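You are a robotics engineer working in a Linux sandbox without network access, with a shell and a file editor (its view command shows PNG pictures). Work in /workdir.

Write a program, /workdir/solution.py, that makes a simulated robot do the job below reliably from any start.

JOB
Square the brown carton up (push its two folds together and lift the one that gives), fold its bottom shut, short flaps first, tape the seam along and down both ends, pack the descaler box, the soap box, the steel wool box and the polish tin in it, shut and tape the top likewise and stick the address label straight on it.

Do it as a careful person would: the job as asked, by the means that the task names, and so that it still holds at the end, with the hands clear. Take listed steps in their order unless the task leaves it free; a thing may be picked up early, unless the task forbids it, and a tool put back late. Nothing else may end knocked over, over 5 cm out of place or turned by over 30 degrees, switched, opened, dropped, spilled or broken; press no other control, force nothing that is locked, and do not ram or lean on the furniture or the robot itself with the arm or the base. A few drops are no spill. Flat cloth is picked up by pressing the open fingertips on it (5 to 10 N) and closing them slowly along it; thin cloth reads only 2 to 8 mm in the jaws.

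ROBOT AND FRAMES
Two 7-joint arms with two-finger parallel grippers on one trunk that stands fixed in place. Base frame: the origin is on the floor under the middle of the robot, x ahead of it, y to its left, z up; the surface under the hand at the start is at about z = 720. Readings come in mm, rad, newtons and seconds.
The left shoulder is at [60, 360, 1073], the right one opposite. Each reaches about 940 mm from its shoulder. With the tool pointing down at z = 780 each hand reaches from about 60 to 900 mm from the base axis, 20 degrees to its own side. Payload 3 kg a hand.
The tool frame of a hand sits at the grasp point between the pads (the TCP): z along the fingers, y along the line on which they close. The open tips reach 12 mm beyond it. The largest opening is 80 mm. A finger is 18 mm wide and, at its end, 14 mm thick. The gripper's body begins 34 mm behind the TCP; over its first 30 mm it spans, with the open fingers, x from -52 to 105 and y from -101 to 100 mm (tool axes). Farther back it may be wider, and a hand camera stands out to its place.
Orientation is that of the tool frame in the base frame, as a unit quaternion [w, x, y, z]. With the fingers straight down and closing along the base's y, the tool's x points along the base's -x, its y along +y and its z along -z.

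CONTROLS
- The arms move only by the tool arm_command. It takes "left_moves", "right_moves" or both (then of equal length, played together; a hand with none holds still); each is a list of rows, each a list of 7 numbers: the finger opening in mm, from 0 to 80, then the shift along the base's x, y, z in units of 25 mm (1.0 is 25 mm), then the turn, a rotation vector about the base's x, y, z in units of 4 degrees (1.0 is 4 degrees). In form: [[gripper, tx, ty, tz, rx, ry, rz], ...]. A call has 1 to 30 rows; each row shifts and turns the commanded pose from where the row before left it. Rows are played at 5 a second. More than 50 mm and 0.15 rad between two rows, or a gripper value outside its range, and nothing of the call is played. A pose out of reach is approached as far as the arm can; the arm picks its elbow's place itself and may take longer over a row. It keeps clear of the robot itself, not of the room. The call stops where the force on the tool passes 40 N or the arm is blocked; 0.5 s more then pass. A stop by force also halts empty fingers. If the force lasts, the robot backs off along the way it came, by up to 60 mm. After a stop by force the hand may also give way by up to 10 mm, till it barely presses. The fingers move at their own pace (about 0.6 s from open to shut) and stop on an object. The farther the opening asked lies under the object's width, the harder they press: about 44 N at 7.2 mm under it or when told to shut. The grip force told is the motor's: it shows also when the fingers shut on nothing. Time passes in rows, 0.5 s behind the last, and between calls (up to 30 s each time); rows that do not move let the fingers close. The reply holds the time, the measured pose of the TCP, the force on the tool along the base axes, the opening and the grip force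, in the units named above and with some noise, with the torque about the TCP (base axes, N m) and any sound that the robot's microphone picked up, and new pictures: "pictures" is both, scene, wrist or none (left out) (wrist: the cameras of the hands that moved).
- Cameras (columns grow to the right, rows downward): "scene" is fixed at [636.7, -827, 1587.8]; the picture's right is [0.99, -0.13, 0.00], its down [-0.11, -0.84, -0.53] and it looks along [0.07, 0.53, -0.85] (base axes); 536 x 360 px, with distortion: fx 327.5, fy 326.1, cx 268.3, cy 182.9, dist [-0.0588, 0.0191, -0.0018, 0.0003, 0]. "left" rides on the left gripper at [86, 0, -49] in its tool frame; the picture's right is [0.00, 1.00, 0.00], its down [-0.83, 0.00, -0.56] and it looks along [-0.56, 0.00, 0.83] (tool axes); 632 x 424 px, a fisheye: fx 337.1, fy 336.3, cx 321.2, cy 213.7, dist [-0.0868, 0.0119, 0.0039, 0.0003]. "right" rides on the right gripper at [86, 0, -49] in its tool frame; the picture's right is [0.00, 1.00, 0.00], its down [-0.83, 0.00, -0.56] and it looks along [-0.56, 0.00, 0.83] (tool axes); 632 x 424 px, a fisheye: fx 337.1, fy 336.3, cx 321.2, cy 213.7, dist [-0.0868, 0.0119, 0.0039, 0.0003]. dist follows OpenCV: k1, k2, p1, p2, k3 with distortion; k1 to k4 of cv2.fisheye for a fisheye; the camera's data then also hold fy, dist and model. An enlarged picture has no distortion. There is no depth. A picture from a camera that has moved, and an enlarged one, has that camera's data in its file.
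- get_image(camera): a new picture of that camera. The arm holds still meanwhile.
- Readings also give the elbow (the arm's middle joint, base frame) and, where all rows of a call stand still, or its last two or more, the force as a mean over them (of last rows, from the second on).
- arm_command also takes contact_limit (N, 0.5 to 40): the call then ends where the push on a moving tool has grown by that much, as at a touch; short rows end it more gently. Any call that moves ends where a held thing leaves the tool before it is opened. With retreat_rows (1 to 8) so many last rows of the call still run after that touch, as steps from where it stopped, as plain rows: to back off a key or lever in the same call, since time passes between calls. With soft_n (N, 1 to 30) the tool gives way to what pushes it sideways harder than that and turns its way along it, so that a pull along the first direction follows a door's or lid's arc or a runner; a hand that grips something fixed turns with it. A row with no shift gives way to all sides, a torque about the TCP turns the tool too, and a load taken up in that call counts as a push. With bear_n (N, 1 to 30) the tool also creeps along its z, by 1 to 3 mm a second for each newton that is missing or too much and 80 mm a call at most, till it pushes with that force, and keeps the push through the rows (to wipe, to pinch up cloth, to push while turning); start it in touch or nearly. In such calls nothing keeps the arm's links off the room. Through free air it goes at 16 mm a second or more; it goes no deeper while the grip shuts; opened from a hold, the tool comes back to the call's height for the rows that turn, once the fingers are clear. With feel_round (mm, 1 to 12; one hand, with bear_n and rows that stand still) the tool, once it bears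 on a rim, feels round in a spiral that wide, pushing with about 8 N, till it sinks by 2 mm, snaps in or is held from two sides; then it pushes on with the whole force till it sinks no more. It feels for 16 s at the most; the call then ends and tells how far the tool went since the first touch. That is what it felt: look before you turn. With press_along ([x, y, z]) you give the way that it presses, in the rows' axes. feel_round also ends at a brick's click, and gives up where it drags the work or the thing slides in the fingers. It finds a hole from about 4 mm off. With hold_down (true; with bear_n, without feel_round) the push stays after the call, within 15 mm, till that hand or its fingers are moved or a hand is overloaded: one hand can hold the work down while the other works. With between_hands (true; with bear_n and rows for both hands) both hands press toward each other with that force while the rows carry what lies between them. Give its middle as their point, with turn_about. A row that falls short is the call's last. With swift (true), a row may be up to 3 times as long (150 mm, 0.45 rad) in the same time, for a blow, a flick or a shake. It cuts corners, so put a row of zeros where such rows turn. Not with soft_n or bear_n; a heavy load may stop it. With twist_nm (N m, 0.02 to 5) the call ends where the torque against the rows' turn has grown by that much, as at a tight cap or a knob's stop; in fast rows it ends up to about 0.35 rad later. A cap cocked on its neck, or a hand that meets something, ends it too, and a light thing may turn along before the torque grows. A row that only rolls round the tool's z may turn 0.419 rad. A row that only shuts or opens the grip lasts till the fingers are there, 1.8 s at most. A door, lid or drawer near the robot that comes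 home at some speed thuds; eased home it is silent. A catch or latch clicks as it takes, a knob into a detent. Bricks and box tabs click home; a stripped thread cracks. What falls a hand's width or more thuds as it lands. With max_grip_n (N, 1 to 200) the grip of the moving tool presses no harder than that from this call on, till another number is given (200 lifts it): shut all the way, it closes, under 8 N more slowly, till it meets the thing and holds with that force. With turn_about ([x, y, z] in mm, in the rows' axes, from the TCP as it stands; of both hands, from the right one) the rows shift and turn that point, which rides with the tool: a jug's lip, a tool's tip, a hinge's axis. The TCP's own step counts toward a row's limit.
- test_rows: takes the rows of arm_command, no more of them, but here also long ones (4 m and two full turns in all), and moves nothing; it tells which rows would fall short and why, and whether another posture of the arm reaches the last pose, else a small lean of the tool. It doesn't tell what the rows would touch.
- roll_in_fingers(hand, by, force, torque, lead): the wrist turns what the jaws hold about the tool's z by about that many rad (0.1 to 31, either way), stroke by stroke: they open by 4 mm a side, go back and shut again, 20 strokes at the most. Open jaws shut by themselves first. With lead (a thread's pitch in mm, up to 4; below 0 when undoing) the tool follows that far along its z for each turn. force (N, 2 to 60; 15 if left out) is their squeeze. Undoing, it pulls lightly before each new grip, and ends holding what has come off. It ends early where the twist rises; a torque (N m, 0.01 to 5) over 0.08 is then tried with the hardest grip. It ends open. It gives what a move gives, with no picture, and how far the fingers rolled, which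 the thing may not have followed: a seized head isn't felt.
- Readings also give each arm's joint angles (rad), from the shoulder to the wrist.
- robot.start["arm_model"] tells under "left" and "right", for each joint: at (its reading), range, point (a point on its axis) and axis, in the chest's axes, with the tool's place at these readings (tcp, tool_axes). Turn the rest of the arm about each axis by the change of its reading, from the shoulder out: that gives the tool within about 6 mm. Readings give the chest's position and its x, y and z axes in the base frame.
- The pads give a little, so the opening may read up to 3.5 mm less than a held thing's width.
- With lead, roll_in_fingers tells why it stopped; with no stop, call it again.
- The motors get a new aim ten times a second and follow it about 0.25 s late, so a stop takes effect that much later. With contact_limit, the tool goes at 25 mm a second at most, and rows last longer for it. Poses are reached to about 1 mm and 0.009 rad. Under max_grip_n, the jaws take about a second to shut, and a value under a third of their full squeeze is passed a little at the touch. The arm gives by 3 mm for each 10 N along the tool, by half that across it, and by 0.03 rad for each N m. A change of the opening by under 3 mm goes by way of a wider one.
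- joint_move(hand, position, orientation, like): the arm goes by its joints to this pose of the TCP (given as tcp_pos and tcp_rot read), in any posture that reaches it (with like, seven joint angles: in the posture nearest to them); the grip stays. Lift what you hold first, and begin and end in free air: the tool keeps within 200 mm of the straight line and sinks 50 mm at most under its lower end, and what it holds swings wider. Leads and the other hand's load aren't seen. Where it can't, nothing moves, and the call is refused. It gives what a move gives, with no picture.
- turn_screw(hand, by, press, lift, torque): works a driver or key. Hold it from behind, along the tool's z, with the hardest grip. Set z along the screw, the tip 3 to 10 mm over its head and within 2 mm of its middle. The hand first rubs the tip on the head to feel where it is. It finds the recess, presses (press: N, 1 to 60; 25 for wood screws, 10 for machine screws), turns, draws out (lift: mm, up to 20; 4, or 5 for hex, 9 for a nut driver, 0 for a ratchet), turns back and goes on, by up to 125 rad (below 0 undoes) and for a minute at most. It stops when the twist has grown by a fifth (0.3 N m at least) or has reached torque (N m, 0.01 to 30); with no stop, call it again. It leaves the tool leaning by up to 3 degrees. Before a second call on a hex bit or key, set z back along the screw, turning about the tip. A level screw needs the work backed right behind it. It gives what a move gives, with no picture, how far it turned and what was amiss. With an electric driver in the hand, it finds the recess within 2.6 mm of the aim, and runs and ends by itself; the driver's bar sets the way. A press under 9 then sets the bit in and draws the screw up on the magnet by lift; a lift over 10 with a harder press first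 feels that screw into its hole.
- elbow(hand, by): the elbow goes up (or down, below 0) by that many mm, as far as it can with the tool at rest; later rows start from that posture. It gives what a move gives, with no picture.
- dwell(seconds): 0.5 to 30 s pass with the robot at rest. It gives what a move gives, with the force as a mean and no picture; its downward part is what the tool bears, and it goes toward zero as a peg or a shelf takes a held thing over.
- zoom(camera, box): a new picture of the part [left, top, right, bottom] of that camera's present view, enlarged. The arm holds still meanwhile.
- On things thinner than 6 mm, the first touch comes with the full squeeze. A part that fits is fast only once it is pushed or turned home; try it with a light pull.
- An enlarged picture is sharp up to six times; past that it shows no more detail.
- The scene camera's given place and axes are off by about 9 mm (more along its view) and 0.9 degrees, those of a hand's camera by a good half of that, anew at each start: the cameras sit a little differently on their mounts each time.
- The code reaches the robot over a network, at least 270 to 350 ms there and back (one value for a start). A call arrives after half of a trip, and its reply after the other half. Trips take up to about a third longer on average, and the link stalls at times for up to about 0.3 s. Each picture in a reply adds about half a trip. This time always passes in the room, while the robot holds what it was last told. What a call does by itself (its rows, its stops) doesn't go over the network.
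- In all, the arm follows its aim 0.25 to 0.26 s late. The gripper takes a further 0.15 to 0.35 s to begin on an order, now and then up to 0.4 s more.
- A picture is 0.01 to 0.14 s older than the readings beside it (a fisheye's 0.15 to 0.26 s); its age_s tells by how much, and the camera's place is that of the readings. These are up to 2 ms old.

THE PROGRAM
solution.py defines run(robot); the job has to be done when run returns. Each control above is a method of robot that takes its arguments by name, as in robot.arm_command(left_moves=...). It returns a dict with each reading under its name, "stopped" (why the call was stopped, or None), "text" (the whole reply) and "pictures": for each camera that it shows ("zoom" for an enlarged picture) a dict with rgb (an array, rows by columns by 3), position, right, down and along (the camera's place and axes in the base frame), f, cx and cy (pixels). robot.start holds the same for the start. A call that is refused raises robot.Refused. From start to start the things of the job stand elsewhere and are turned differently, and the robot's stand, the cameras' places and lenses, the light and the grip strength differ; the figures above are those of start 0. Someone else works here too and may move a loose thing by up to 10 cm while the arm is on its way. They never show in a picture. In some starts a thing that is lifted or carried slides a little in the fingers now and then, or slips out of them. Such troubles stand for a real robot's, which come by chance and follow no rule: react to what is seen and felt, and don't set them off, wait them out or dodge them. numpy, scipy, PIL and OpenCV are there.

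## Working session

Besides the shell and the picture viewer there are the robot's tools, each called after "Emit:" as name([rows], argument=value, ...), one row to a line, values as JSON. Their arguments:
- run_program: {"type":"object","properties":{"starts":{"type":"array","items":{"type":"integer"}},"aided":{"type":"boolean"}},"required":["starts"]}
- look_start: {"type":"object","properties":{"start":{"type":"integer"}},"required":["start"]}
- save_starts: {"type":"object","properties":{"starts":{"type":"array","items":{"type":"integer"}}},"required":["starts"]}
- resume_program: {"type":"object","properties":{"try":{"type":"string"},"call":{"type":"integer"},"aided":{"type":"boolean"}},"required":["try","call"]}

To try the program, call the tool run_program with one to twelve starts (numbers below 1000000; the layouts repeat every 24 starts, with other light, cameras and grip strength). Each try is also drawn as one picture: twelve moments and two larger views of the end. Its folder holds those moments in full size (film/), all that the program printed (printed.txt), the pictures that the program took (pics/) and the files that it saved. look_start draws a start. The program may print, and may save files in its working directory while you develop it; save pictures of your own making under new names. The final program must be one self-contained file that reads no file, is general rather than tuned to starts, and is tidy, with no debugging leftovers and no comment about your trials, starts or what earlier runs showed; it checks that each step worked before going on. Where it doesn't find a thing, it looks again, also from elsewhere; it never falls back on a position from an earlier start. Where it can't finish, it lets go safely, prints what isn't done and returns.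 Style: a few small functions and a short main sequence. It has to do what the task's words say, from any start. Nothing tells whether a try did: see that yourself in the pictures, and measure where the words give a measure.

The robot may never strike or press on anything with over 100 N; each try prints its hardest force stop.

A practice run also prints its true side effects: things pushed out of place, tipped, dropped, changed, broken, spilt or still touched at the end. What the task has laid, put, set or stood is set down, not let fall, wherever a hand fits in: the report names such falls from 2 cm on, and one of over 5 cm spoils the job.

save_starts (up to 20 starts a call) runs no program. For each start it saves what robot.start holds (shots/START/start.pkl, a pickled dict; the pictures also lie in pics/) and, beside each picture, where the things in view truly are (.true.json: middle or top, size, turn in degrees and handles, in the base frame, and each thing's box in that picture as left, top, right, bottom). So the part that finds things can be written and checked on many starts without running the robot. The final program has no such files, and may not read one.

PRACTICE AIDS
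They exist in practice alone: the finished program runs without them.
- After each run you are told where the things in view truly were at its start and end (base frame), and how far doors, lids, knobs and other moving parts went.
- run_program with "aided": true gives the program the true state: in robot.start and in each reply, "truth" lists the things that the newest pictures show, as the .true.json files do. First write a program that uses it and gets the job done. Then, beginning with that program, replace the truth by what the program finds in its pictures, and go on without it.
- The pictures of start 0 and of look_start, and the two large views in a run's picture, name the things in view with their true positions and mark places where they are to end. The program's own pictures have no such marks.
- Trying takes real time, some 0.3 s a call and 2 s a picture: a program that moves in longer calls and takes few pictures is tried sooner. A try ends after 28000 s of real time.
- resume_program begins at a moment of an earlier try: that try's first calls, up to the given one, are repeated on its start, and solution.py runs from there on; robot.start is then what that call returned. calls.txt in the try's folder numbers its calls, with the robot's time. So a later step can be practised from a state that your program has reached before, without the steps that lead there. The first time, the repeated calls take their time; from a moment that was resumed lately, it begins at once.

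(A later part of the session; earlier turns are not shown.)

```bash
cd /workdir; ls; ls dev; wc -l src/*
```

```text
dev
pics
runs
shots
solution.py
src
start0
view
an.sh
c.sh
cl.py
e1.py
ed.py
flip.py
gun1.py
gun2.py
gun3.py
insp.py
k1.py
k2.py
kin.py
label.py
lay.py
lg.sh
lib0.py
mk.sh
mock.py
mock_more.py
mont.py
pack1.py
pack2.py
s12.py
s3.py
s4.py
s5.py
stat.py
t1.py
t_cal.py
t_cal2.py
t_cal3.py
t_cal4.py
t_cal5.py
t_cal6.py
t_cal7.py
t_cal8.py
t_col.py
t_in.py
t_in2.py
t_in3.py
t_open.py
t_plan.py
t_trace.py
tape_a_full.py
tape_b.py
tape_top.py
tile.py
tl.py
top.py
tp.py
tv.py
u.py
v1.py
x_gun.py
x_pry.py
x_tape.py
z_dev.py
   72 src/a_base.py
  192 src/b_vision.py
   83 src/c_things.py
  173 src/d_arms.py
  247 src/e_square.py
  186 src/f_flaps.py
  205 src/g_tape.py
  216 src/h_pack.py
   66 src/i_label.py
   23 src/y_main.py
 1463 total
```

```bash
cd /workdir; cat src/g_tape.py
```

```text
# ---------------------------------------------------------------- the tape

HANDLE, GUN_GRIP, ROLLER = vec(-65, -17, 28), vec(-28.5, -17, 28), vec(141.5, -50.5, 29)
TAPE_DOWN = 47


class Gun:
    """The tape gun in a hand, at work on a carton."""

    def __init__(self, hand, box):
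        self.hand, self.box, self.to_roller = hand, box, ROLLER - GUN_GRIP

    def pose(self, x, z, slope):
        """The hand's pose with the roller at a point in the plane of the seam and the handle at a slope."""
        axes = self.box.axes @ rot(Y, slope) @ rot(X, 90)
        return self.box(x, 0, z) - axes @ self.to_roller, axes @ DOWN, 0

    def follow(self, path, **options):
        self.hand.follow([self.pose(*at) for at in path], **options)

    def roller(self):
        position, axes = self.hand.pose()
        return self.box.local(position + axes @ DOWN.T @ self.to_roller)


def drag_gun(right, room, offset=0):
    """Slides the gun over the table to its place or near it, and leaves the fingers loosely round its handle."""
    place = find_gun(right, room.gun, 20, 10)
    right.move(place(*HANDLE) + 50 * Z, place.axes @ DOWN, 56, tail=1)
    if right.touch(-50 * Z, 6) or not right.grip(19, 25):
        raise Stopped('the tape gun was not caught')
    right.move(room.gun(*HANDLE) + offset, room.gun.axes @ DOWN, step=12, tail=1)
    right.release(32)


def take_gun(right, room):
    """Takes the gun with a finger against its roll, which keeps the handle from prying the jaws open."""
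    drag_gun(right, room, vec(-20, 10, 0))
    right.shift(room.gun.axes @ (GUN_GRIP - HANDLE + 6 * X), step=6, tail=1)
    right.grip(19, 25)
    right.shift(15 * Z, step=5)
    right.follow([(right.aim[0] + vec(-5, 5, 30), None, 0), (vec(640, room.carton.origin[1] - 300, 940), None, 0)], step=18)
    return Gun(right, room.carton)


def return_gun(right, room):
    right.move(room.gun(*GUN_GRIP) + vec(-6, 3, 150), room.gun.axes @ DOWN, step=25)
    right.shift(-100 * Z, step=25, tail=1)
    right.touch(-60 * Z)
    right.release(56)
    right.follow([(right.aim[0] + offset, None, None) for offset in (-15 * X, vec(-15, 0, 200))])


def tape_far_end(gun):
    """Sets the tape on the far wall and rolls it up. A weak grip gives like a spring, so the wrist winds it up."""
    hand, (along, across, _) = gun.hand, gun.box.axes.T
    position, axes, _ = gun.pose(170, 50, 50)
    hand.move(position + vec(-60, -180, 0), axes, step=25)
    gun.follow([(170, 50, 50), (165, 0, 65), (147, -TAPE_DOWN, 89)], tail=2)
    winding = np.interp(hand.read('finger_force'), (22, 32), (15, 0))
    hand.touch(-25 * along, 3)
    rise, axes = -2 - gun.roller()[2], hand.aim[1]
    hand.move(axes=rot(across, winding) @ axes)
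    hand.bear(6, -along, tail=3)
    hand.bear(6, -along, Z * rise, step=6)
    hand.move(axes=axes)


def climb_edge(gun):
    """Rolls over the far edge on to the seam, and higher if a flap stands in the roller's way."""
    hand, radius = gun.hand, gun.roller()[0] - 121.25
    gun.follow([(121 + radius * cos(a), 3 + 17 * sin(a), 89 - a / 18) for a in range(15, 91, 15)] + [(108, 18, 82)], tail=3)
    for _ in range(5):
        if hand.read('contact_force') @ gun.box.axes[:, 0] < 2.5 and hand.read('opening') < 22.9:
            return hand.bear(8, tail=5)
        hand.shift(6 * Z, tail=3)
    raise Stopped('the roller hangs on the edge')


def tape_near_end(gun):
    """Rolls the tape over the near edge and down the wall, and cuts it."""
    hand, along = gun.hand, gun.box.axes[:, 0]
    gun.to_roller[0] += gun.roller()[2] - 16.5
    x, _, z = gun.roller()
    gun.follow([(x, z, slope) for slope in range(76, 39, -6)], tail=1)
    hand.bear(6, tail=6)
    z = gun.roller()[2]
    gun.follow([(-121 - 13 * sin(a), z - 14 + 13 * cos(a), 40 - a / 3) for a in range(0, 91, 15)] + [(-134, z - 22, 6)], tail=2)
    hand.bear(5.5, along, tail=6)
    hand.bear(5.5, along, Z * (-TAPE_DOWN - gun.roller()[2]), step=6)
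    if hand.read('contact_force')[2] > -1:
        raise Stopped('the roller hangs on the edge')
    x = gun.roller()[0]
    gun.follow([(x, -TAPE_DOWN, slope) for slope in range(12, 53, 4)], tail=2)
    gun.follow([(x - 30, 8 - TAPE_DOWN, 55), (-170, 60, 50)])


def run_gun(left, gun):
    """Tells whether tape was heard to come off the roll all the way, and to be cut only at the end."""
    hand = gun.hand
    hand.heard = ''
    tape_far_end(gun)
    climb_edge(gun)
    if hand.heard.split('snap')[-1].count('rip') < 2:
        return False
    press_at(left, gun.box, -30, 76)
    hand.heard = ''
    hand.bear(8, offset=gun.box.axes[:, 0] * (-109 - gun.roller()[0]), step=8)
    if hand.heard.count('rip') < 3 or 'snap' in hand.heard:
        return False
    tape_near_end(gun)
    return 'snap' in hand.heard


def find_shut(right, guess):
    poses = [overhead(*guess(dx, dy, 240), guess.yaw - 90, 20) for dx, dy in ((0, 0), (-40, -40), (30, 30))]
    return seek(right, 'the shut carton', skewed(SHUT_CARTON, guess), guess, 20, 8, 0.3, poses)


def shows_tape(view, box):
    """The tape's colour is deeper than the card's; it must show on both sides of the seam from end to end."""
    def depth(y):
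        colours = view.colours(patch(box, (-105, 105), (y - 2, y + 2), 7))
        return np.median(1 - colours.min(-1) / (colours.max(-1) + 1), 0)
    return np.mean(np.minimum(depth(-12), depth(12)) > np.median(depth(-55)) + 0.12) > 0.9


def lay_tape(left, right, room):
    """Lays one strip with the gun, which goes back to its place whatever comes of it."""
    gun, laid = take_gun(right, room), False
    with contextlib.suppress(Stopped):
        laid = run_gun(left, gun)
    position, axes, _ = gun.pose(-100, 80, 50)
    try:
        for goal in ((right.aim[0] + Z * max(65 - gun.roller()[2], 0), None), (position - 150 * Y, axes)):
            with contextlib.suppress(Short):
                right.move(*goal, step=25, tail=1)
        right.aim = right.pose()
        if not right.load:
            raise Stopped('the tape gun has slipped out of the fingers')
        return_gun(right, room)
    except Stopped:
        right.back_off()
    room.carton = find_shut(right, room.carton)
    return laid and shows_tape(right.view, room.carton)


def gun_is_back(left, right, room):
    if find_gun(right, room.gun, 20, 10).near(room.gun, 30, 20):
        return True
    drag_gun(right, room)
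    right.shift(200 * Z)
    return False


def tape_seam(left, right, room):
    """Tapes the seam that the left hand holds, and sees that the flaps then stay shut by themselves."""
    room.carton = find_shut(right, room.carton)
    attempt('the tape does not take', lay_tape, left, right, room, tries=4)
    lift_off(left)
    attempt('the tape gun is not back in its place', gun_is_back, left, right, room)
    room.carton = find_shut(right, room.carton)


# ---------------------------------------------------------------- turning the carton over

def pinch_leg(left, right, room):
    """Pinches the right top flap from the near end, while the left hand keeps the carton from sliding."""
    box = room.carton
    axes, grasp = box.axes @ tool(X, Z), box(-107, -86.5, 744 - BOTTOM_UP)
    way = [vec(560, -680, 950), vec(460, -600, 850), grasp + vec(-60, -20, 26), grasp - 40 * box.axes[:, 0]]
    right.move(vec(620, -680, 1000), DOWN, 32)
    press_at(left, box, -30, 0, 20)
    right.jump(way[0], axes, [-1.8, 1.0, 0.9, 2.7, 2.3, 1.16, -0.63])
    right.follow([(position, axes, 32) for position in way[1:]], tail=2)
    right.move(grasp, step=6, tail=1)
    right.grip(1.5, 5)
    lift_off(left)
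    if not right.load:
        right.release(32)
        right.follow([(position, axes, 32) for position in way[::-1]], brushing=True)
        right.go_home(vec(600, -680, 1050))
        room.carton = find_shut(right, box)
    return right.load


def turn_over(left, right, room):
    """Rolls the carton over onto its taped bottom."""
    attempt('a top flap was not caught', pinch_leg, left, right, room)
    left.go_home(vec(480, 260, 1080))
    box, (start, axes) = room.carton, right.aim
    room.carton = room.workplace(UPRIGHT)
    start, end = start + 30 * Z, room.carton(-134, 92, 907 - UPRIGHT)
    right.follow([(start + (end - start) * t + Z * 40 * sin(180 * t), rot(Z, -box.yaw * t) @ rot(box.axes[:, 0], 180 * t) @ axes, 0)
                  for t in np.linspace(0, 1, 29)], tail=2)
    right.touch(-40 * Z)
    right.release(16)
    right.shift(-34 * X, step=8)
    start = right.aim[0]
    right.follow([(start + vec(0, -175, 15) * t, rot(X, 180 - 180 * t) @ tool(X, Z), 16) for t in np.linspace(0, 1, 7)]
                 + [(vec(465, -620, 900), None, 16), (vec(560, -680, 950), None, 16)])
    right.go_home(vec(600, -680, 1050))
    room.carton = find_open(right, room.carton, UNFOLDED)[0]
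```

```bash
cd /workdir; cat src/a_base.py src/c_things.py src/d_arms.py src/y_main.py; cat dev/mk.sh dev/z_dev.py dev/an.sh dev/lg.sh
```

```text
"""Squares a flat carton up, shuts and tapes its bottom, packs it, shuts and tapes its top and labels it.

Lengths are in mm, angles in degrees, forces in N. A carton's own frame has x along its seam.
"""
import contextlib
import itertools
import re

import cv2
import numpy as np
from scipy.ndimage import gaussian_filter
from scipy.optimize import least_squares
from scipy.spatial.transform import Rotation

LEFT, RIGHT = 'left', 'right'
X, Y, Z = np.eye(3)
TABLE = 720.0


class Failed(Exception):
    """A step that could not be done."""


def vec(*values):
    return np.array(values, float)


def unit(v):
    return v / np.linalg.norm(v, axis=-1, keepdims=True)


def sin(angle):
    return np.sin(np.radians(angle))


def cos(angle):
    return np.cos(np.radians(angle))


def rot(axis, angle):
    return Rotation.from_rotvec(unit(axis) * np.radians(angle)).as_matrix()


def tool(fingers, camera):
    """The tool's axes, given where its fingers point and on which side its camera is."""
    z = unit(fingers)
    x = unit(camera - (camera @ z) * z)
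    return np.column_stack([x, np.cross(z, x), z])


def wrap(angle, period=360):
    return (angle + period / 2) % period - period / 2


DOWN, CAMERA_LEFT, CAMERA_RIGHT = tool(-Z, -X), tool(-Z, Y), tool(-Z, -Y)


class Place:
    """A level frame; calling it turns its own coordinates into the base's."""

    def __init__(self, x, y, yaw, z=TABLE, score=0.0):
        self.origin, self.yaw, self.axes, self.score = vec(x, y, z), yaw, rot(Z, yaw), score

    def __call__(self, x, y, z):
        return self.origin + self.axes @ vec(x, y, z)

    def local(self, point):
        return (point - self.origin) @ self.axes

    def near(self, other, shift, turn):
        return np.linalg.norm((self.origin - other.origin)[:2]) < shift and abs(wrap(self.yaw - other.yaw)) < turn


# ---------------------------------------------------------------- the things and how they look

def mirrored(lines, axis):
    flip = np.where(np.arange(3) == axis, -1, 1)
    return list(lines) + [(vec(*a) * flip, vec(*b) * flip) for a, b in lines]


def flat_carton(rise=2.0):
    """The flat carton, about the middle of its lower long wall, with its short walls at an angle."""
    def short(x, s):
        return x, 114 - s * cos(rise), 5.5 + s * sin(rise)

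    def long(x, s):
        return x, short(x, 168)[1] - s, short(x, 168)[2] + 2
    return mirrored([(short(0, 0), short(47, 0)), (short(47, 4), short(131.5, 4)), (short(131.5, 4), short(131.5, 164)),
                     (short(47, 164), short(131.5, 164)), (long(51, 1), long(137, 1)), (long(137, 1), long(137, 235)),
                     (long(0, 235), long(137, 235))], 0)


TAPE_GUN = (rectangle(127, 20, 44, -89, -17) + circle(53.5, 55, 34, 8) + circle(37, 55, 34, 8) + circle(12, 55, 140, -50.5))
LABEL, LABEL_HEIGHT = rectangle(114, 76, 0), 795.0
BOARD, BOARD_TOP = rectangle(220, 170, 6), 726.0
BASKET, BASKET_TOP = rectangle(498, 288, 85), 805.0

# The goods' sizes, ranges of hue and least saturations.
TIN, STEEL_WOOL, SOAP, DESCALER = 'polish tin', 'steel wool box', 'soap box', 'descaler box'
GOODS = {TIN: ((54, 54, 31), (340, 374), 0.3), STEEL_WOOL: ((90, 50, 42), (37, 66), 0.6),
         SOAP: ((85, 54, 32), (80, 165), 0.2), DESCALER: ((95, 45, 50), (196, 245), 0.35)}


def good_lines(size):
    length, width, height = size
    if length == width:
        return circle(length / 2, height) + circle(length / 2, 0)[::2]
    return rectangle(length, width, height) * 2 + rectangle(length, width, 0)


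def spot_good(view, name, floor, xs, ys):
    """Where the colour of a good shows most over a part of a floor; None if it does not show."""
    size, hue, saturation = GOODS[name]
    area = patch(floor, xs, ys, size[2] * 0.8, 4)
    colours = view.colours(area)
    brown = hsv(colours)[0][tinted(colours, (15, 45), 0.25)]
    if name == STEEL_WOOL and brown.size:
        hue = np.median(brown) + 5, hue[1]
    share = gaussian_filter(tinted(colours, hue, saturation).astype(float), 5, mode='constant')
    return area.reshape(-1, 3)[share.argmax()] if share.max() > 0.06 else None


FAR, NEAR, LEFT_FLAP, RIGHT_FLAP = (1, 0), (-1, 0), (0, 1), (0, -1)
UNFOLDED = dict.fromkeys((FAR, NEAR, LEFT_FLAP, RIGHT_FLAP), 0)
BOTTOM_UP, UPRIGHT = TABLE + 183, TABLE + 98


def flap_lines(flap, angle):
    """A flap of the standing carton that is folded in by an angle. The short flaps' hinges are at z = 0."""
    out, along = vec(*flap, 0), vec(*flap[::-1], 0) * (80 if flap[0] else 117)
    hinge = out * 121.5 if flap[0] else out * 86.5 + Z * 3.5
    up, face = Z * cos(angle) - out * sin(angle), (out * cos(angle) + Z * sin(angle)) * 1.75
    edges = [hinge + up * 85 + face] + [hinge + up * 85 - face] * int(angle < 45) + [hinge + face] * int(angle >= 45)
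    return [(p - along, p + along) for p in edges] + [(hinge + side, hinge + side + up * 85) for side in (along, -along)]


def skewed(lines, box):
    """The creases keep the carton two degrees out of square."""
    skew = sin(2) if box.origin[2] == BOTTOM_UP else -sin(2)
    return np.array(lines, float) @ (np.eye(3) + skew * np.outer(Y, X))


def open_carton(angles):
    corners = mirrored(mirrored([((120, 85, 0), (120, 85, -90))], 0), 1)
    return corners + [line for flap, angle in angles.items() for line in flap_lines(flap, angle)]


def lying_carton(lean):
    """The squared carton on its long wall, about that wall's middle."""
    y, z = 172 * sin(lean), 172 * cos(lean) + 4
    return mirrored(mirrored([((51, 118, 0), (137, 118, 0))], 1) + [((137, -118, 2), (137, 118, 2))], 0) + mirrored(
        [((137, y - 118, z), (137, y + 118, z))] + [((0, y + side, z), (137, y + side, z)) for side in (-120, 120)], 0)


SHUT_CARTON = mirrored([((-117, 88, 4), (117, 88, 4))], 1) + mirrored([((123, -84, 1), (123, 84, 1))], 0)


# ---------------------------------------------------------------- the arms

class Stopped(Failed):
    """A move that ended before its time."""


class Short(Stopped):
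    """A move that ended at a pose out of reach."""


class Hand:
    """One arm with its readings, the pose that it was last told, and its camera."""

    def __init__(self, robot, name):
        self.robot, self.name, self.side = robot, name, 1 if name == LEFT else -1
        self.readings, self.heard, self.mount = dict(robot.start), '', np.zeros(6)
        self.aim, self.gap, self.load, self.view = self.pose(), 80, False, None

    def read(self, what):
        return np.array(self.readings[f'{self.name}_{what}'], float)

    def pose(self):
        return self.read('tcp_pos'), Rotation.from_quat(np.roll(self.read('tcp_rot'), -1)).as_matrix()

    def call(self, control, **arguments):
        self.readings.update(getattr(self.robot, control)(**arguments))

    def follow(self, path, **options):
        return play({self: path}, **options)

    def move(self, position=None, axes=None, gap=None, **options):
        """Goes straight to a pose; a wide turn about the upright goes by way of the wrist's middle."""
        wide = axes is not None and axes[:2, 0] @ self.aim[1][:2, 0] < -0.3 and max(axes[2, 2], self.aim[1][2, 2]) < -0.5
        halfway = [((self.aim[0] + position) / 2, DOWN, gap)] if wide else []
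        return self.follow(halfway + [(position, axes, gap)], **options)

    def shift(self, offset, **options):
        return self.move(self.aim[0] + offset, **options)

    def rise(self, height, **options):
        self.shift(Z * max(height - self.aim[0][2], 0), **options)

    def touch(self, offset, force=4, step=4):
        """Moves on till something is felt, and tells whether anything was."""
        return self.shift(offset, step=step, contact_limit=force)

    def bear(self, force, along=-Z, offset=0, **options):
        """Presses with a force, on the spot or while moving, and keeps it up afterwards."""
        self.shift(offset, bear_n=force, press_along=list(along), hold_down=True, **options)

    def grip(self, least, most, force=200):
        """Shuts the fingers and tells whether they hold something of the expected thickness."""
        self.move(gap=0, tail=5, max_grip_n=force)
        self.load = bool(least < self.read('opening') < most)
        return self.load

    def release(self, gap):
        self.load = False
        self.move(gap=min(gap, 80), tail=3, brushing=True)

    def withdraw(self):
        """Sets down what the hand still holds and backs away."""
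        if self.load:
            self.touch(Z * (TABLE + 25 - self.aim[0][2]))
        self.release(self.read('opening') + 12)
        with contextlib.suppress(Short):
            self.shift(-45 * self.aim[1][:, 2], step=15, brushing=True)
        with contextlib.suppress(Short):
            self.rise(1020 if self.aim[1][2, 2] < -0.5 else 890, brushing=True)

    def back_off(self):
        self.withdraw()
        self.go_home(vec(560, self.aim[0][1], 1080))

    def jump(self, position, axes, like):
        """Goes to a pose by the joints, in the posture nearest to a given one."""
        self.call('joint_move', hand=self.name, position=list(position), like=like,
                  orientation=list(np.roll(Rotation.from_matrix(axes).as_quat(), 1)))
        self.aim = self.pose()
        if self.readings['stopped']:
            raise Stopped(self.readings['stopped'])

    def wait(self, seconds):
        self.call('dwell', seconds=seconds)

    def go_home(self, position):
        self.jump(position, DOWN, [0.44, 0.44, 0.07, 1.6, 0, 1.1, 0.5] if self.side > 0 else [-0.6, 0.2, 0, 1.7, 0, 1.1, -0.5])

    def travel(self, position, axes, gap=None):
        """Moves through free air; an arm that has wound itself up on the way is unwound first."""
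        try:
            self.move(position, axes, gap, tail=1)
        except Short:
            if self.reaches(position, axes) and not self.load:
                self.go_home(vec(560, self.aim[0][1], 1080))
                self.move(position, axes, gap, tail=1)

    def look(self, position=None, axes=None):
        if position is not None:
            with contextlib.suppress(Short):
                self.travel(position, axes, None if self.load else 80)
        self.call('get_image', camera=self.name)
        self.view = View(self.readings['pictures'][self.name], self.mount)
        return self.view

    def reaches(self, position, axes):
        return np.linalg.norm(position - 207 * axes[:, 2] - vec(60, 360 * self.side, 1073)) < 785


def row(before, after):
    """The command that leads from one (position, axes) to the next (position, axes, gap)."""
    turn = np.degrees(Rotation.from_matrix(after[1] @ before[1].T).as_rotvec())
    return [float(after[2]), *((after[0] - before[0]) / 25).tolist(), *(turn / 4).tolist()]


def in_steps(paths, step):
    """Cuts the hands' paths of (position, axes, gap) into equally many short steps; None keeps a value."""
    steps = {hand: [(*hand.aim, hand.gap)] for hand in paths}
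    for goals in zip(*paths.values()):
        goals = {hand: [old if new is None else new for old, new in zip(steps[hand][-1], goal)]
                 for hand, goal in zip(paths, goals)}
        turns = {hand: Rotation.from_matrix(goals[hand][1] @ steps[hand][-1][1].T).as_rotvec() for hand in paths}
        count = int(max(max(np.linalg.norm(goals[hand][0] - steps[hand][-1][0]) / step, np.linalg.norm(turns[hand]) / 0.14)
                        for hand in paths) - 1e-6) + 1
        for hand, (position, _, gap) in goals.items():
            start, axes, _ = steps[hand][-1]
            steps[hand] += [(start + (position - start) * t, Rotation.from_rotvec(turns[hand] * t).as_matrix() @ axes, gap)
                            for t in np.arange(1, count + 1) / count]
    return {hand: poses[1:] for hand, poses in steps.items()}


def play(paths, step=45, tail=0, brushing=False, **options):
    """Moves the hands along their paths together and tells whether a touch that was asked for ended it.

    Brushing fingers may lose what they touch and go on; any other stop raises Stopped."""
    steps = {hand: poses + poses[-1:] * tail for hand, poses in in_steps(paths, step).items()}
    first = next(iter(paths))
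    while steps[first]:
        moves = {f'{hand.name}_moves': [row(a, b) for a, b in zip([hand.aim] + poses, poses[:30])] for hand, poses in steps.items()}
        reply = first.robot.arm_command(**moves, **options)
        stopped, short = reply['stopped'] or '', ''.join(re.findall(r'\w+ hand out of reach.*', reply['text']))
        done, lost = int(re.search(r'row (\d+)|$', stopped + short).group(1) or 30), 'left the tool' in stopped
        for hand, poses in steps.items():
            hand.readings.update(reply)
            hand.heard += ''.join(re.findall(r'heard:.*', reply['text']))
            *hand.aim, hand.gap = poses[:done][-1]
            at_rest = tail and len(poses) <= 30 and np.linalg.norm(hand.read('contact_force')) < 2
            if stopped or at_rest or 'bear_n' in options or f'{hand.name} hand' in short:
                hand.aim = hand.pose()
            hand.load &= not (lost and f'{hand.name} hand' in stopped)
        if lost and brushing:
            return play({hand: poses[done:] or poses[-1:] for hand, poses in steps.items()}, step, 0, brushing, **options)
        if stopped and (lost or 'contact_limit' not in options):
            raise Stopped(stopped)
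        if short and not stopped and any(np.linalg.norm(poses[-1][0] - hand.aim[0]) > 15 for hand, poses in steps.items()):
            raise Short(short)
        if stopped or short:
            return bool(stopped)
        steps = {hand: poses[30:] for hand, poses in steps.items()}
    return False


def attempt(what, step, left, right, *arguments, tries=3):
    """Repeats a step till it reports success; after a move that was stopped the right hand backs away first."""
    for _ in range(tries):
        try:
            if step(left, right, *arguments):
                return
        except Stopped:
            right.back_off()
    raise Failed(what)


# ---------------------------------------------------------------- the job

STEPS = (('square the carton up', square_up), ('fold the bottom shut', shut_bottom), ('tape the bottom', tape_seam),
         ('turn the carton over', turn_over), ('pack the goods', pack_goods), ('fold the top shut', shut_top),
         ('tape the top', tape_seam), ('stick the label on', stick_label))


def run(robot):
    left, right = Hand(robot, LEFT), Hand(robot, RIGHT)
    to_do = list(STEPS)
    try:
        calibrate_cameras(left, right)
        room = Room(left, right)
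        while to_do:
            to_do[0][1](left, right, room)
            del to_do[0]
    except (Failed, robot.Refused) as trouble:
        print(f'Stopped: {trouble}. Not done:', ', '.join(what for what, _ in to_do))
        for hand in (right, left):
            with contextlib.suppress(Failed, robot.Refused):
                hand.withdraw()
#!/bin/sh
# mk.sh [final]
cd /workdir
if [ "$1" = final ]; then cat src/[a-y]_*.py > solution.py; else cat src/[a-y]_*.py dev/z_dev.py $1 > solution.py; fi
python3 -m pyflakes solution.py 2>/dev/null; python3 -c "import runpy,os; os.chdir('/tmp'); runpy.run_path('/workdir/solution.py')"; wc -l solution.py


# ======== development only
import pickle, sys, time, traceback
np.set_printoptions(precision=1, suppress=True, linewidth=220)
LOG = open('log.txt', 'w', buffering=1)
def log(*a): print(*a, file=LOG)
class Spy:
    def __init__(s, robot):
        s.r, s.start, s.Refused, s.n, s.truth, s.fresh, s.looks = robot, robot.start, robot.Refused, 0, {}, {}, []
        s.aided = 'truth' in robot.start
    def __getattr__(s, name):
        def call(**k):
            st = [f for f in traceback.extract_stack() if f.filename.endswith('solution.py')]
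            where = [f for f in st if f.name not in ('call', 'travel', 'play', 'follow', 'move', 'shift', 'run', 'job', 'touch', 'bear', 'grip', 'jump', 'wait', 'look', 'rise', '<lambda>', 'attempt', 'spied', 'seek', 'scene', 'release', 'go_home', 'job', '<genexpr>')]
            tag = '/'.join(f.name for f in where[-2:]) + (':%d' % where[-1].lineno if where else '')
            try: r = getattr(s.r, name)(**k)
            except Exception as e: log('REFUSED', tag, name, e); raise
            s.n += 1
            if r.get('pictures') and 'truth' in r: s.fresh = {t['name']: t for t in r['truth']}; s.truth.update(s.fresh)
            hs = [h for h in (LEFT, RIGHT) if h + '_moves' in k or k.get('hand') == h]
            ex = [t for t in r['text'].split('\n') if t and not t.startswith(('clock', 'left_', 'right_', 'chest', 'stopped')) and 'so far' not in t and 'allow a turn' not in t and 'picture' not in t.lower()]
            o = ' '.join(f"{h[0]}{np.round(r[h+'_tcp_pos']).astype(int).tolist()} F{np.round(r[h+'_contact_force']).astype(int).tolist()} M{np.round(r[h+'_moment'],1).tolist()} g{r[h+'_opening']}" + (f" q{np.round(r[h+'_joint angles'],1).tolist()}" if name == 'joint_move' or ex else '') for h in hs).replace(', ', ',')
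            stop = r.get('stopped') and ('touch' if 'as was asked' in r['stopped'] else 'STOP ' + r['stopped'][11:100])
            if name != 'get_image' or 'heard' in r['text']: log(s.n, '%.0fs' % r.get('clock', 0), tag, 'J' if name == 'joint_move' else 'B' if 'bear_n' in k else '', o, stop or '', 'TXT %s' % [e[:170] for e in ex] if ex else '')
            s.last = r
            return r
        return call
    def scene(s):
        if not s.aided: return {}
        T = dict(s.fresh); s.get_image(camera='scene'); T.update(s.fresh); return T
def brief(T):
    c = T.get('brown carton')
    o = {n[13:].replace(' flap', '').replace('bottom', 'B').replace('top', 'T').replace(' ', ''): round(t['now']) for n, t in T.items() if 'now' in t and 'carton' in n and abs(t['now']) > 2 and ('wall' not in n or 'back' in n)}
    return f"{c and (c['centre'], c['yaw'], c['tilt'])} {o}"
def true_box(T, z):
    c = T['brown carton']; skew = T.get('brown carton back wall', {'now': 92})['now'] - 90
    up = z < 850
    p = vec(*c['centre']) + rot(Z, c['yaw']) @ vec(1.5 * skew, -86.5 if up else 86.5, 0)
    return Place(p[0], p[1], c['yaw'], z, 1)
def show(p): return f'({p.origin[0]:.1f},{p.origin[1]:.1f}/{p.yaw:.1f} s{p.score:.2f})'
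def diff(p, q, per=360): return f'ERR({p.origin[0]-q.origin[0]:.1f},{p.origin[1]-q.origin[1]:.1f}/{wrap(p.yaw-q.yaw,per):.1f})'
_look = Hand.look
def look(self, *a):
    v = _look(self, *a); S.view = (S.n, self.name, self.mount, v.picture); S.truth_at_look = dict(S.fresh); return v
Hand.look = look
def keep(name, T, a):
    S.looks.append((name, getattr(S, 'view', None), T, [x for x in a if isinstance(x, (dict, str)) and 'Place' not in repr(x)], [(*x.origin, x.yaw) for x in a if isinstance(x, Place)])); pickle.dump(S.looks, open('looks.pkl', 'wb'))
def spy(name, after, scene=True):
    f = globals()[name]
    def spied(*a, **k):
        miss = None
        try: r = f(*a, **k)
        except Failed as e: log('   MISS', name, e); r = None; miss = e
        T = S.scene() if scene else dict(S.fresh); keep(name, T, a)
        try: r2 = after(r, T, *a)
        except KeyError as e: r2 = None; S.aided and log('   no truth', name, e)
        if r2 is not None: log('   BAD FIND')
        if miss: raise miss
        return r
    globals()[name] = spied
def judge(r, t, per=360):
    if r: log('      ', diff(r, t, per))
    return t if not r or np.linalg.norm((r.origin - t.origin)[:2]) > 9 or abs(wrap(r.yaw - t.yaw, per)) > 5 else None
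def _flat(r, T, *a):
    log('   flat', r and (show(r[0]), r[1]), brief(T)); c = T['brown carton']; r and judge(r[0], Place(*c['centre'][:2], c['yaw'] + 90))
def _lying(r, T, *a):
    log('   lying', r and show(r), brief(T)); c = T['brown carton']; return judge(r, Place(*c['centre'][:2], c['yaw'] + 90))
def _gun(r, T, *a):
    log('   gun', r and show(r)); c = T['blue tape gun']; judge(r, Place(*c['centre'][:2], c['yaw']))
def _label(r, T, *a):
    c = T.get('address label'); log('   label', r and show(r), c and (c['centre'], c['yaw'], c['tilt'], c['foot_top_z'])); c = T['address label']
    return judge(r, Place(*c['centre'][:2], c['yaw'] + 90, c['centre'][2]))
def _state(r, T, *a): log('   state', r if isinstance(r, (bool, np.bool_)) else '', brief(T), [(n, T[n]['centre'], T[n].get('yaw'), T[n].get('tilt')) for n in ('blue tape gun',) if n in T])
def _open(r, T, right, guess, angles, *a):
    log('   box', r and (show(r[0]), [float(v) for v in r[1].values()][:2]), brief(T))
    t = true_box(T, guess.origin[2]); up = guess.origin[2] < 850; k = 'top' if up else 'bottom'
    A = {fl: T.get(f'brown carton {n} {k} flap', {'now': angles[fl]})['now'] for fl, n in ((FAR, 'right'), (NEAR, 'left'))}
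    if judge(r and r[0], t) or max(abs(r[1][f] - A[f]) for f in A) > 12: return t, {**angles, **A}
def _shut(r, T, right, guess):
    log('   shut', r and show(r), brief(T)); return judge(r, true_box(T, guess.origin[2]))
def _goods(r, T, *a):
    room = next(x for x in a if isinstance(x, Room)); b = room.carton
    log('   goods', r if r is None else np.round(r).tolist(), [(n[:4], np.round(b.local(vec(*T[n]['centre']))).tolist(), T[n].get('yaw'), T[n].get('tilt')) for n in GOODS if n in T and abs(b.local(vec(*T[n]['centre']))[1]) < 100])
def _plan(r, T, *a):
    if r: h, spot = r; log('   plan', a[3], h.hand.name, h.turn, h.height, np.round(h.axes[:, 2], 2).tolist(), spot and show(spot))
def _picked(r, T, room, name, hold):
    p, R = hold.hand.pose(); t = T[name]; log('   in hand', r, R.T @ (vec(*t['centre']) - p), t['tilt'], 'want', hold.axes.T @ (vec(0, 0, GOODS[name][0][2] / 2) - hold.tip) + (0, 0, 12))
_fg = Room.find_good
def find_good(self, view, name):
    r = _fg(self, view, name); t = S.fresh.get(name); keep('good', dict(S.fresh), [name])
    log('   good', name, r and show(r), r and t and diff(r, Place(*t['centre'][:2], t['yaw'] if 'box' in name else 0), 180)); return r
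Room.find_good = find_good
_st = shows_tape
def shows_tape(v, b): r = _st(v, b); log('   shows tape', r); return r
_br = brightness
def brightness(v, l): r = _br(v, l); log('   brightness', r); return r
_tne = tape_near_end
def tape_near_end(gun):
    h = gun.hand; t = None
    if S.aided: h.look(); p, R = h.pose(); t = S.fresh.get('blue tape gun')
    log('   gun in hand', t and -DOWN @ R.T @ (vec(*t['centre']) - p), 'roller', gun.roller(), 'ff', h.read('finger_force')); _tne(gun)
for n, f, sc in (('find_flat', _flat, 0), ('find_gun', _gun, 0), ('find_lying', _lying, 1), ('find_label', _label, 0), ('find_laid_label', _label, 1), ('find_open', _open, 1), ('find_shut', _shut, 1), ('take_over', _state, 1),
                 ('lay_tape', _state, 1), ('look_in', _goods, 0), ('plan_pick', _plan, 0), ('pick', _picked, 1)): spy(n, f, sc)
def dump(o): return ('P', *o.origin, o.yaw) if isinstance(o, Place) else {k: dump(v) for k, v in o.items()} if isinstance(o, dict) else o
def undump(o): return Place(o[1], o[2], o[4], o[3]) if isinstance(o, tuple) and o[0] == 'P' else {k: undump(v) for k, v in o.items()} if isinstance(o, dict) else o
def marked(k, what, step):
    def job(left, right, room):
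        S.room = (left, right, room); log('=====', k, what, 'after call', S.n)
        pickle.dump((S.n, dump(room.__dict__), [(h.mount, h.aim, h.gap, h.load) for h in (left, right)]), open(f'state{k}.pkl', 'wb')); step(left, right, room)
    return what, job
STEPS = tuple(marked(k, *s) for k, s in enumerate(STEPS))
def resumed(robot, folder, k):
    global S
    S = Spy(robot); left, right = Hand(S, LEFT), Hand(S, RIGHT); room = Room.__new__(Room)
    S.n, d, hs = pickle.load(open(f'/workdir/runs/{folder}/state{k}.pkl', 'rb')); room.__dict__ = undump(d)
    for h, v in zip((left, right), hs): h.mount, h.aim, h.gap, h.load = v
    return left, right, room
_run = run
def run(robot):
    global S
    S = Spy(robot)
    try: _run(S)
    except Exception: log(traceback.format_exc()); print(traceback.format_exc()[-100:])
    try:
        if S.aided and getattr(S, 'room', None) and S.room[2].carton.origin[2] == UPRIGHT:
            _, right, room = S.room; b = room.carton; right.rise(1050)
            for at, h in (((-215, 0, 130), -90), ((0, 0, 250), -90), ((180, -20, 110), -130)): right.look(*overhead(*b(*at), h, 0)); keep('inspect', {}, [])
            right.move(*overhead(600, -600, 1080))
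    except Exception: log(traceback.format_exc())
    try: log('END', S.n, brief(S.scene()))
    except Exception: pass
#!/bin/sh
# anomalies in runs
for r in "$@"; do echo "#### $r"; grep -E "STOP|BAD FIND|MISS|leant|out of reach|REFUSED|Traceback|thud|shows tape False|back_off:|=====" /workdir/runs/$r/log.txt | grep -v "crease_short.*held thing" | sed -e 's/ M\[[^]]*\]//g' -e 's/ q\[[^]]*\]//g' -e 's/  */ /g' -e "s/'//g" -e 's/approached as far as the arm can//' -e 's/===== \(.\) .* after call/=\1@/' -e 's/; the commanded.*TXT/ TXT/' | cut -c1-190 | awk '/^=/{printf "%s ",$0;n=1;next}{if(n)print "";n=0;print}END{print ""}'; done
#!/bin/sh
# lg.sh run from to : compact log
sed -n "${2:-1},${3:-9999}p" /workdir/runs/$1/log.txt | sed -e 's/ M\[[^]]*\]//g' -e 's/ q\[[^]]*\]//g' -e 's/  */ /g' -e "s/'//g" | cut -c1-${4:-170}
```

```bash
cd /workdir; sed -i "s/(22, 32), (15, 0))/(22, 32), (11, 0))/" src/g_tape.py; grep -n "winding =" src/g_tape.py; sh dev/mk.sh; nproc
```

```text
62:    winding = np.interp(hand.read('finger_force'), (22, 32), (11, 0))
1595 solution.py
2
```

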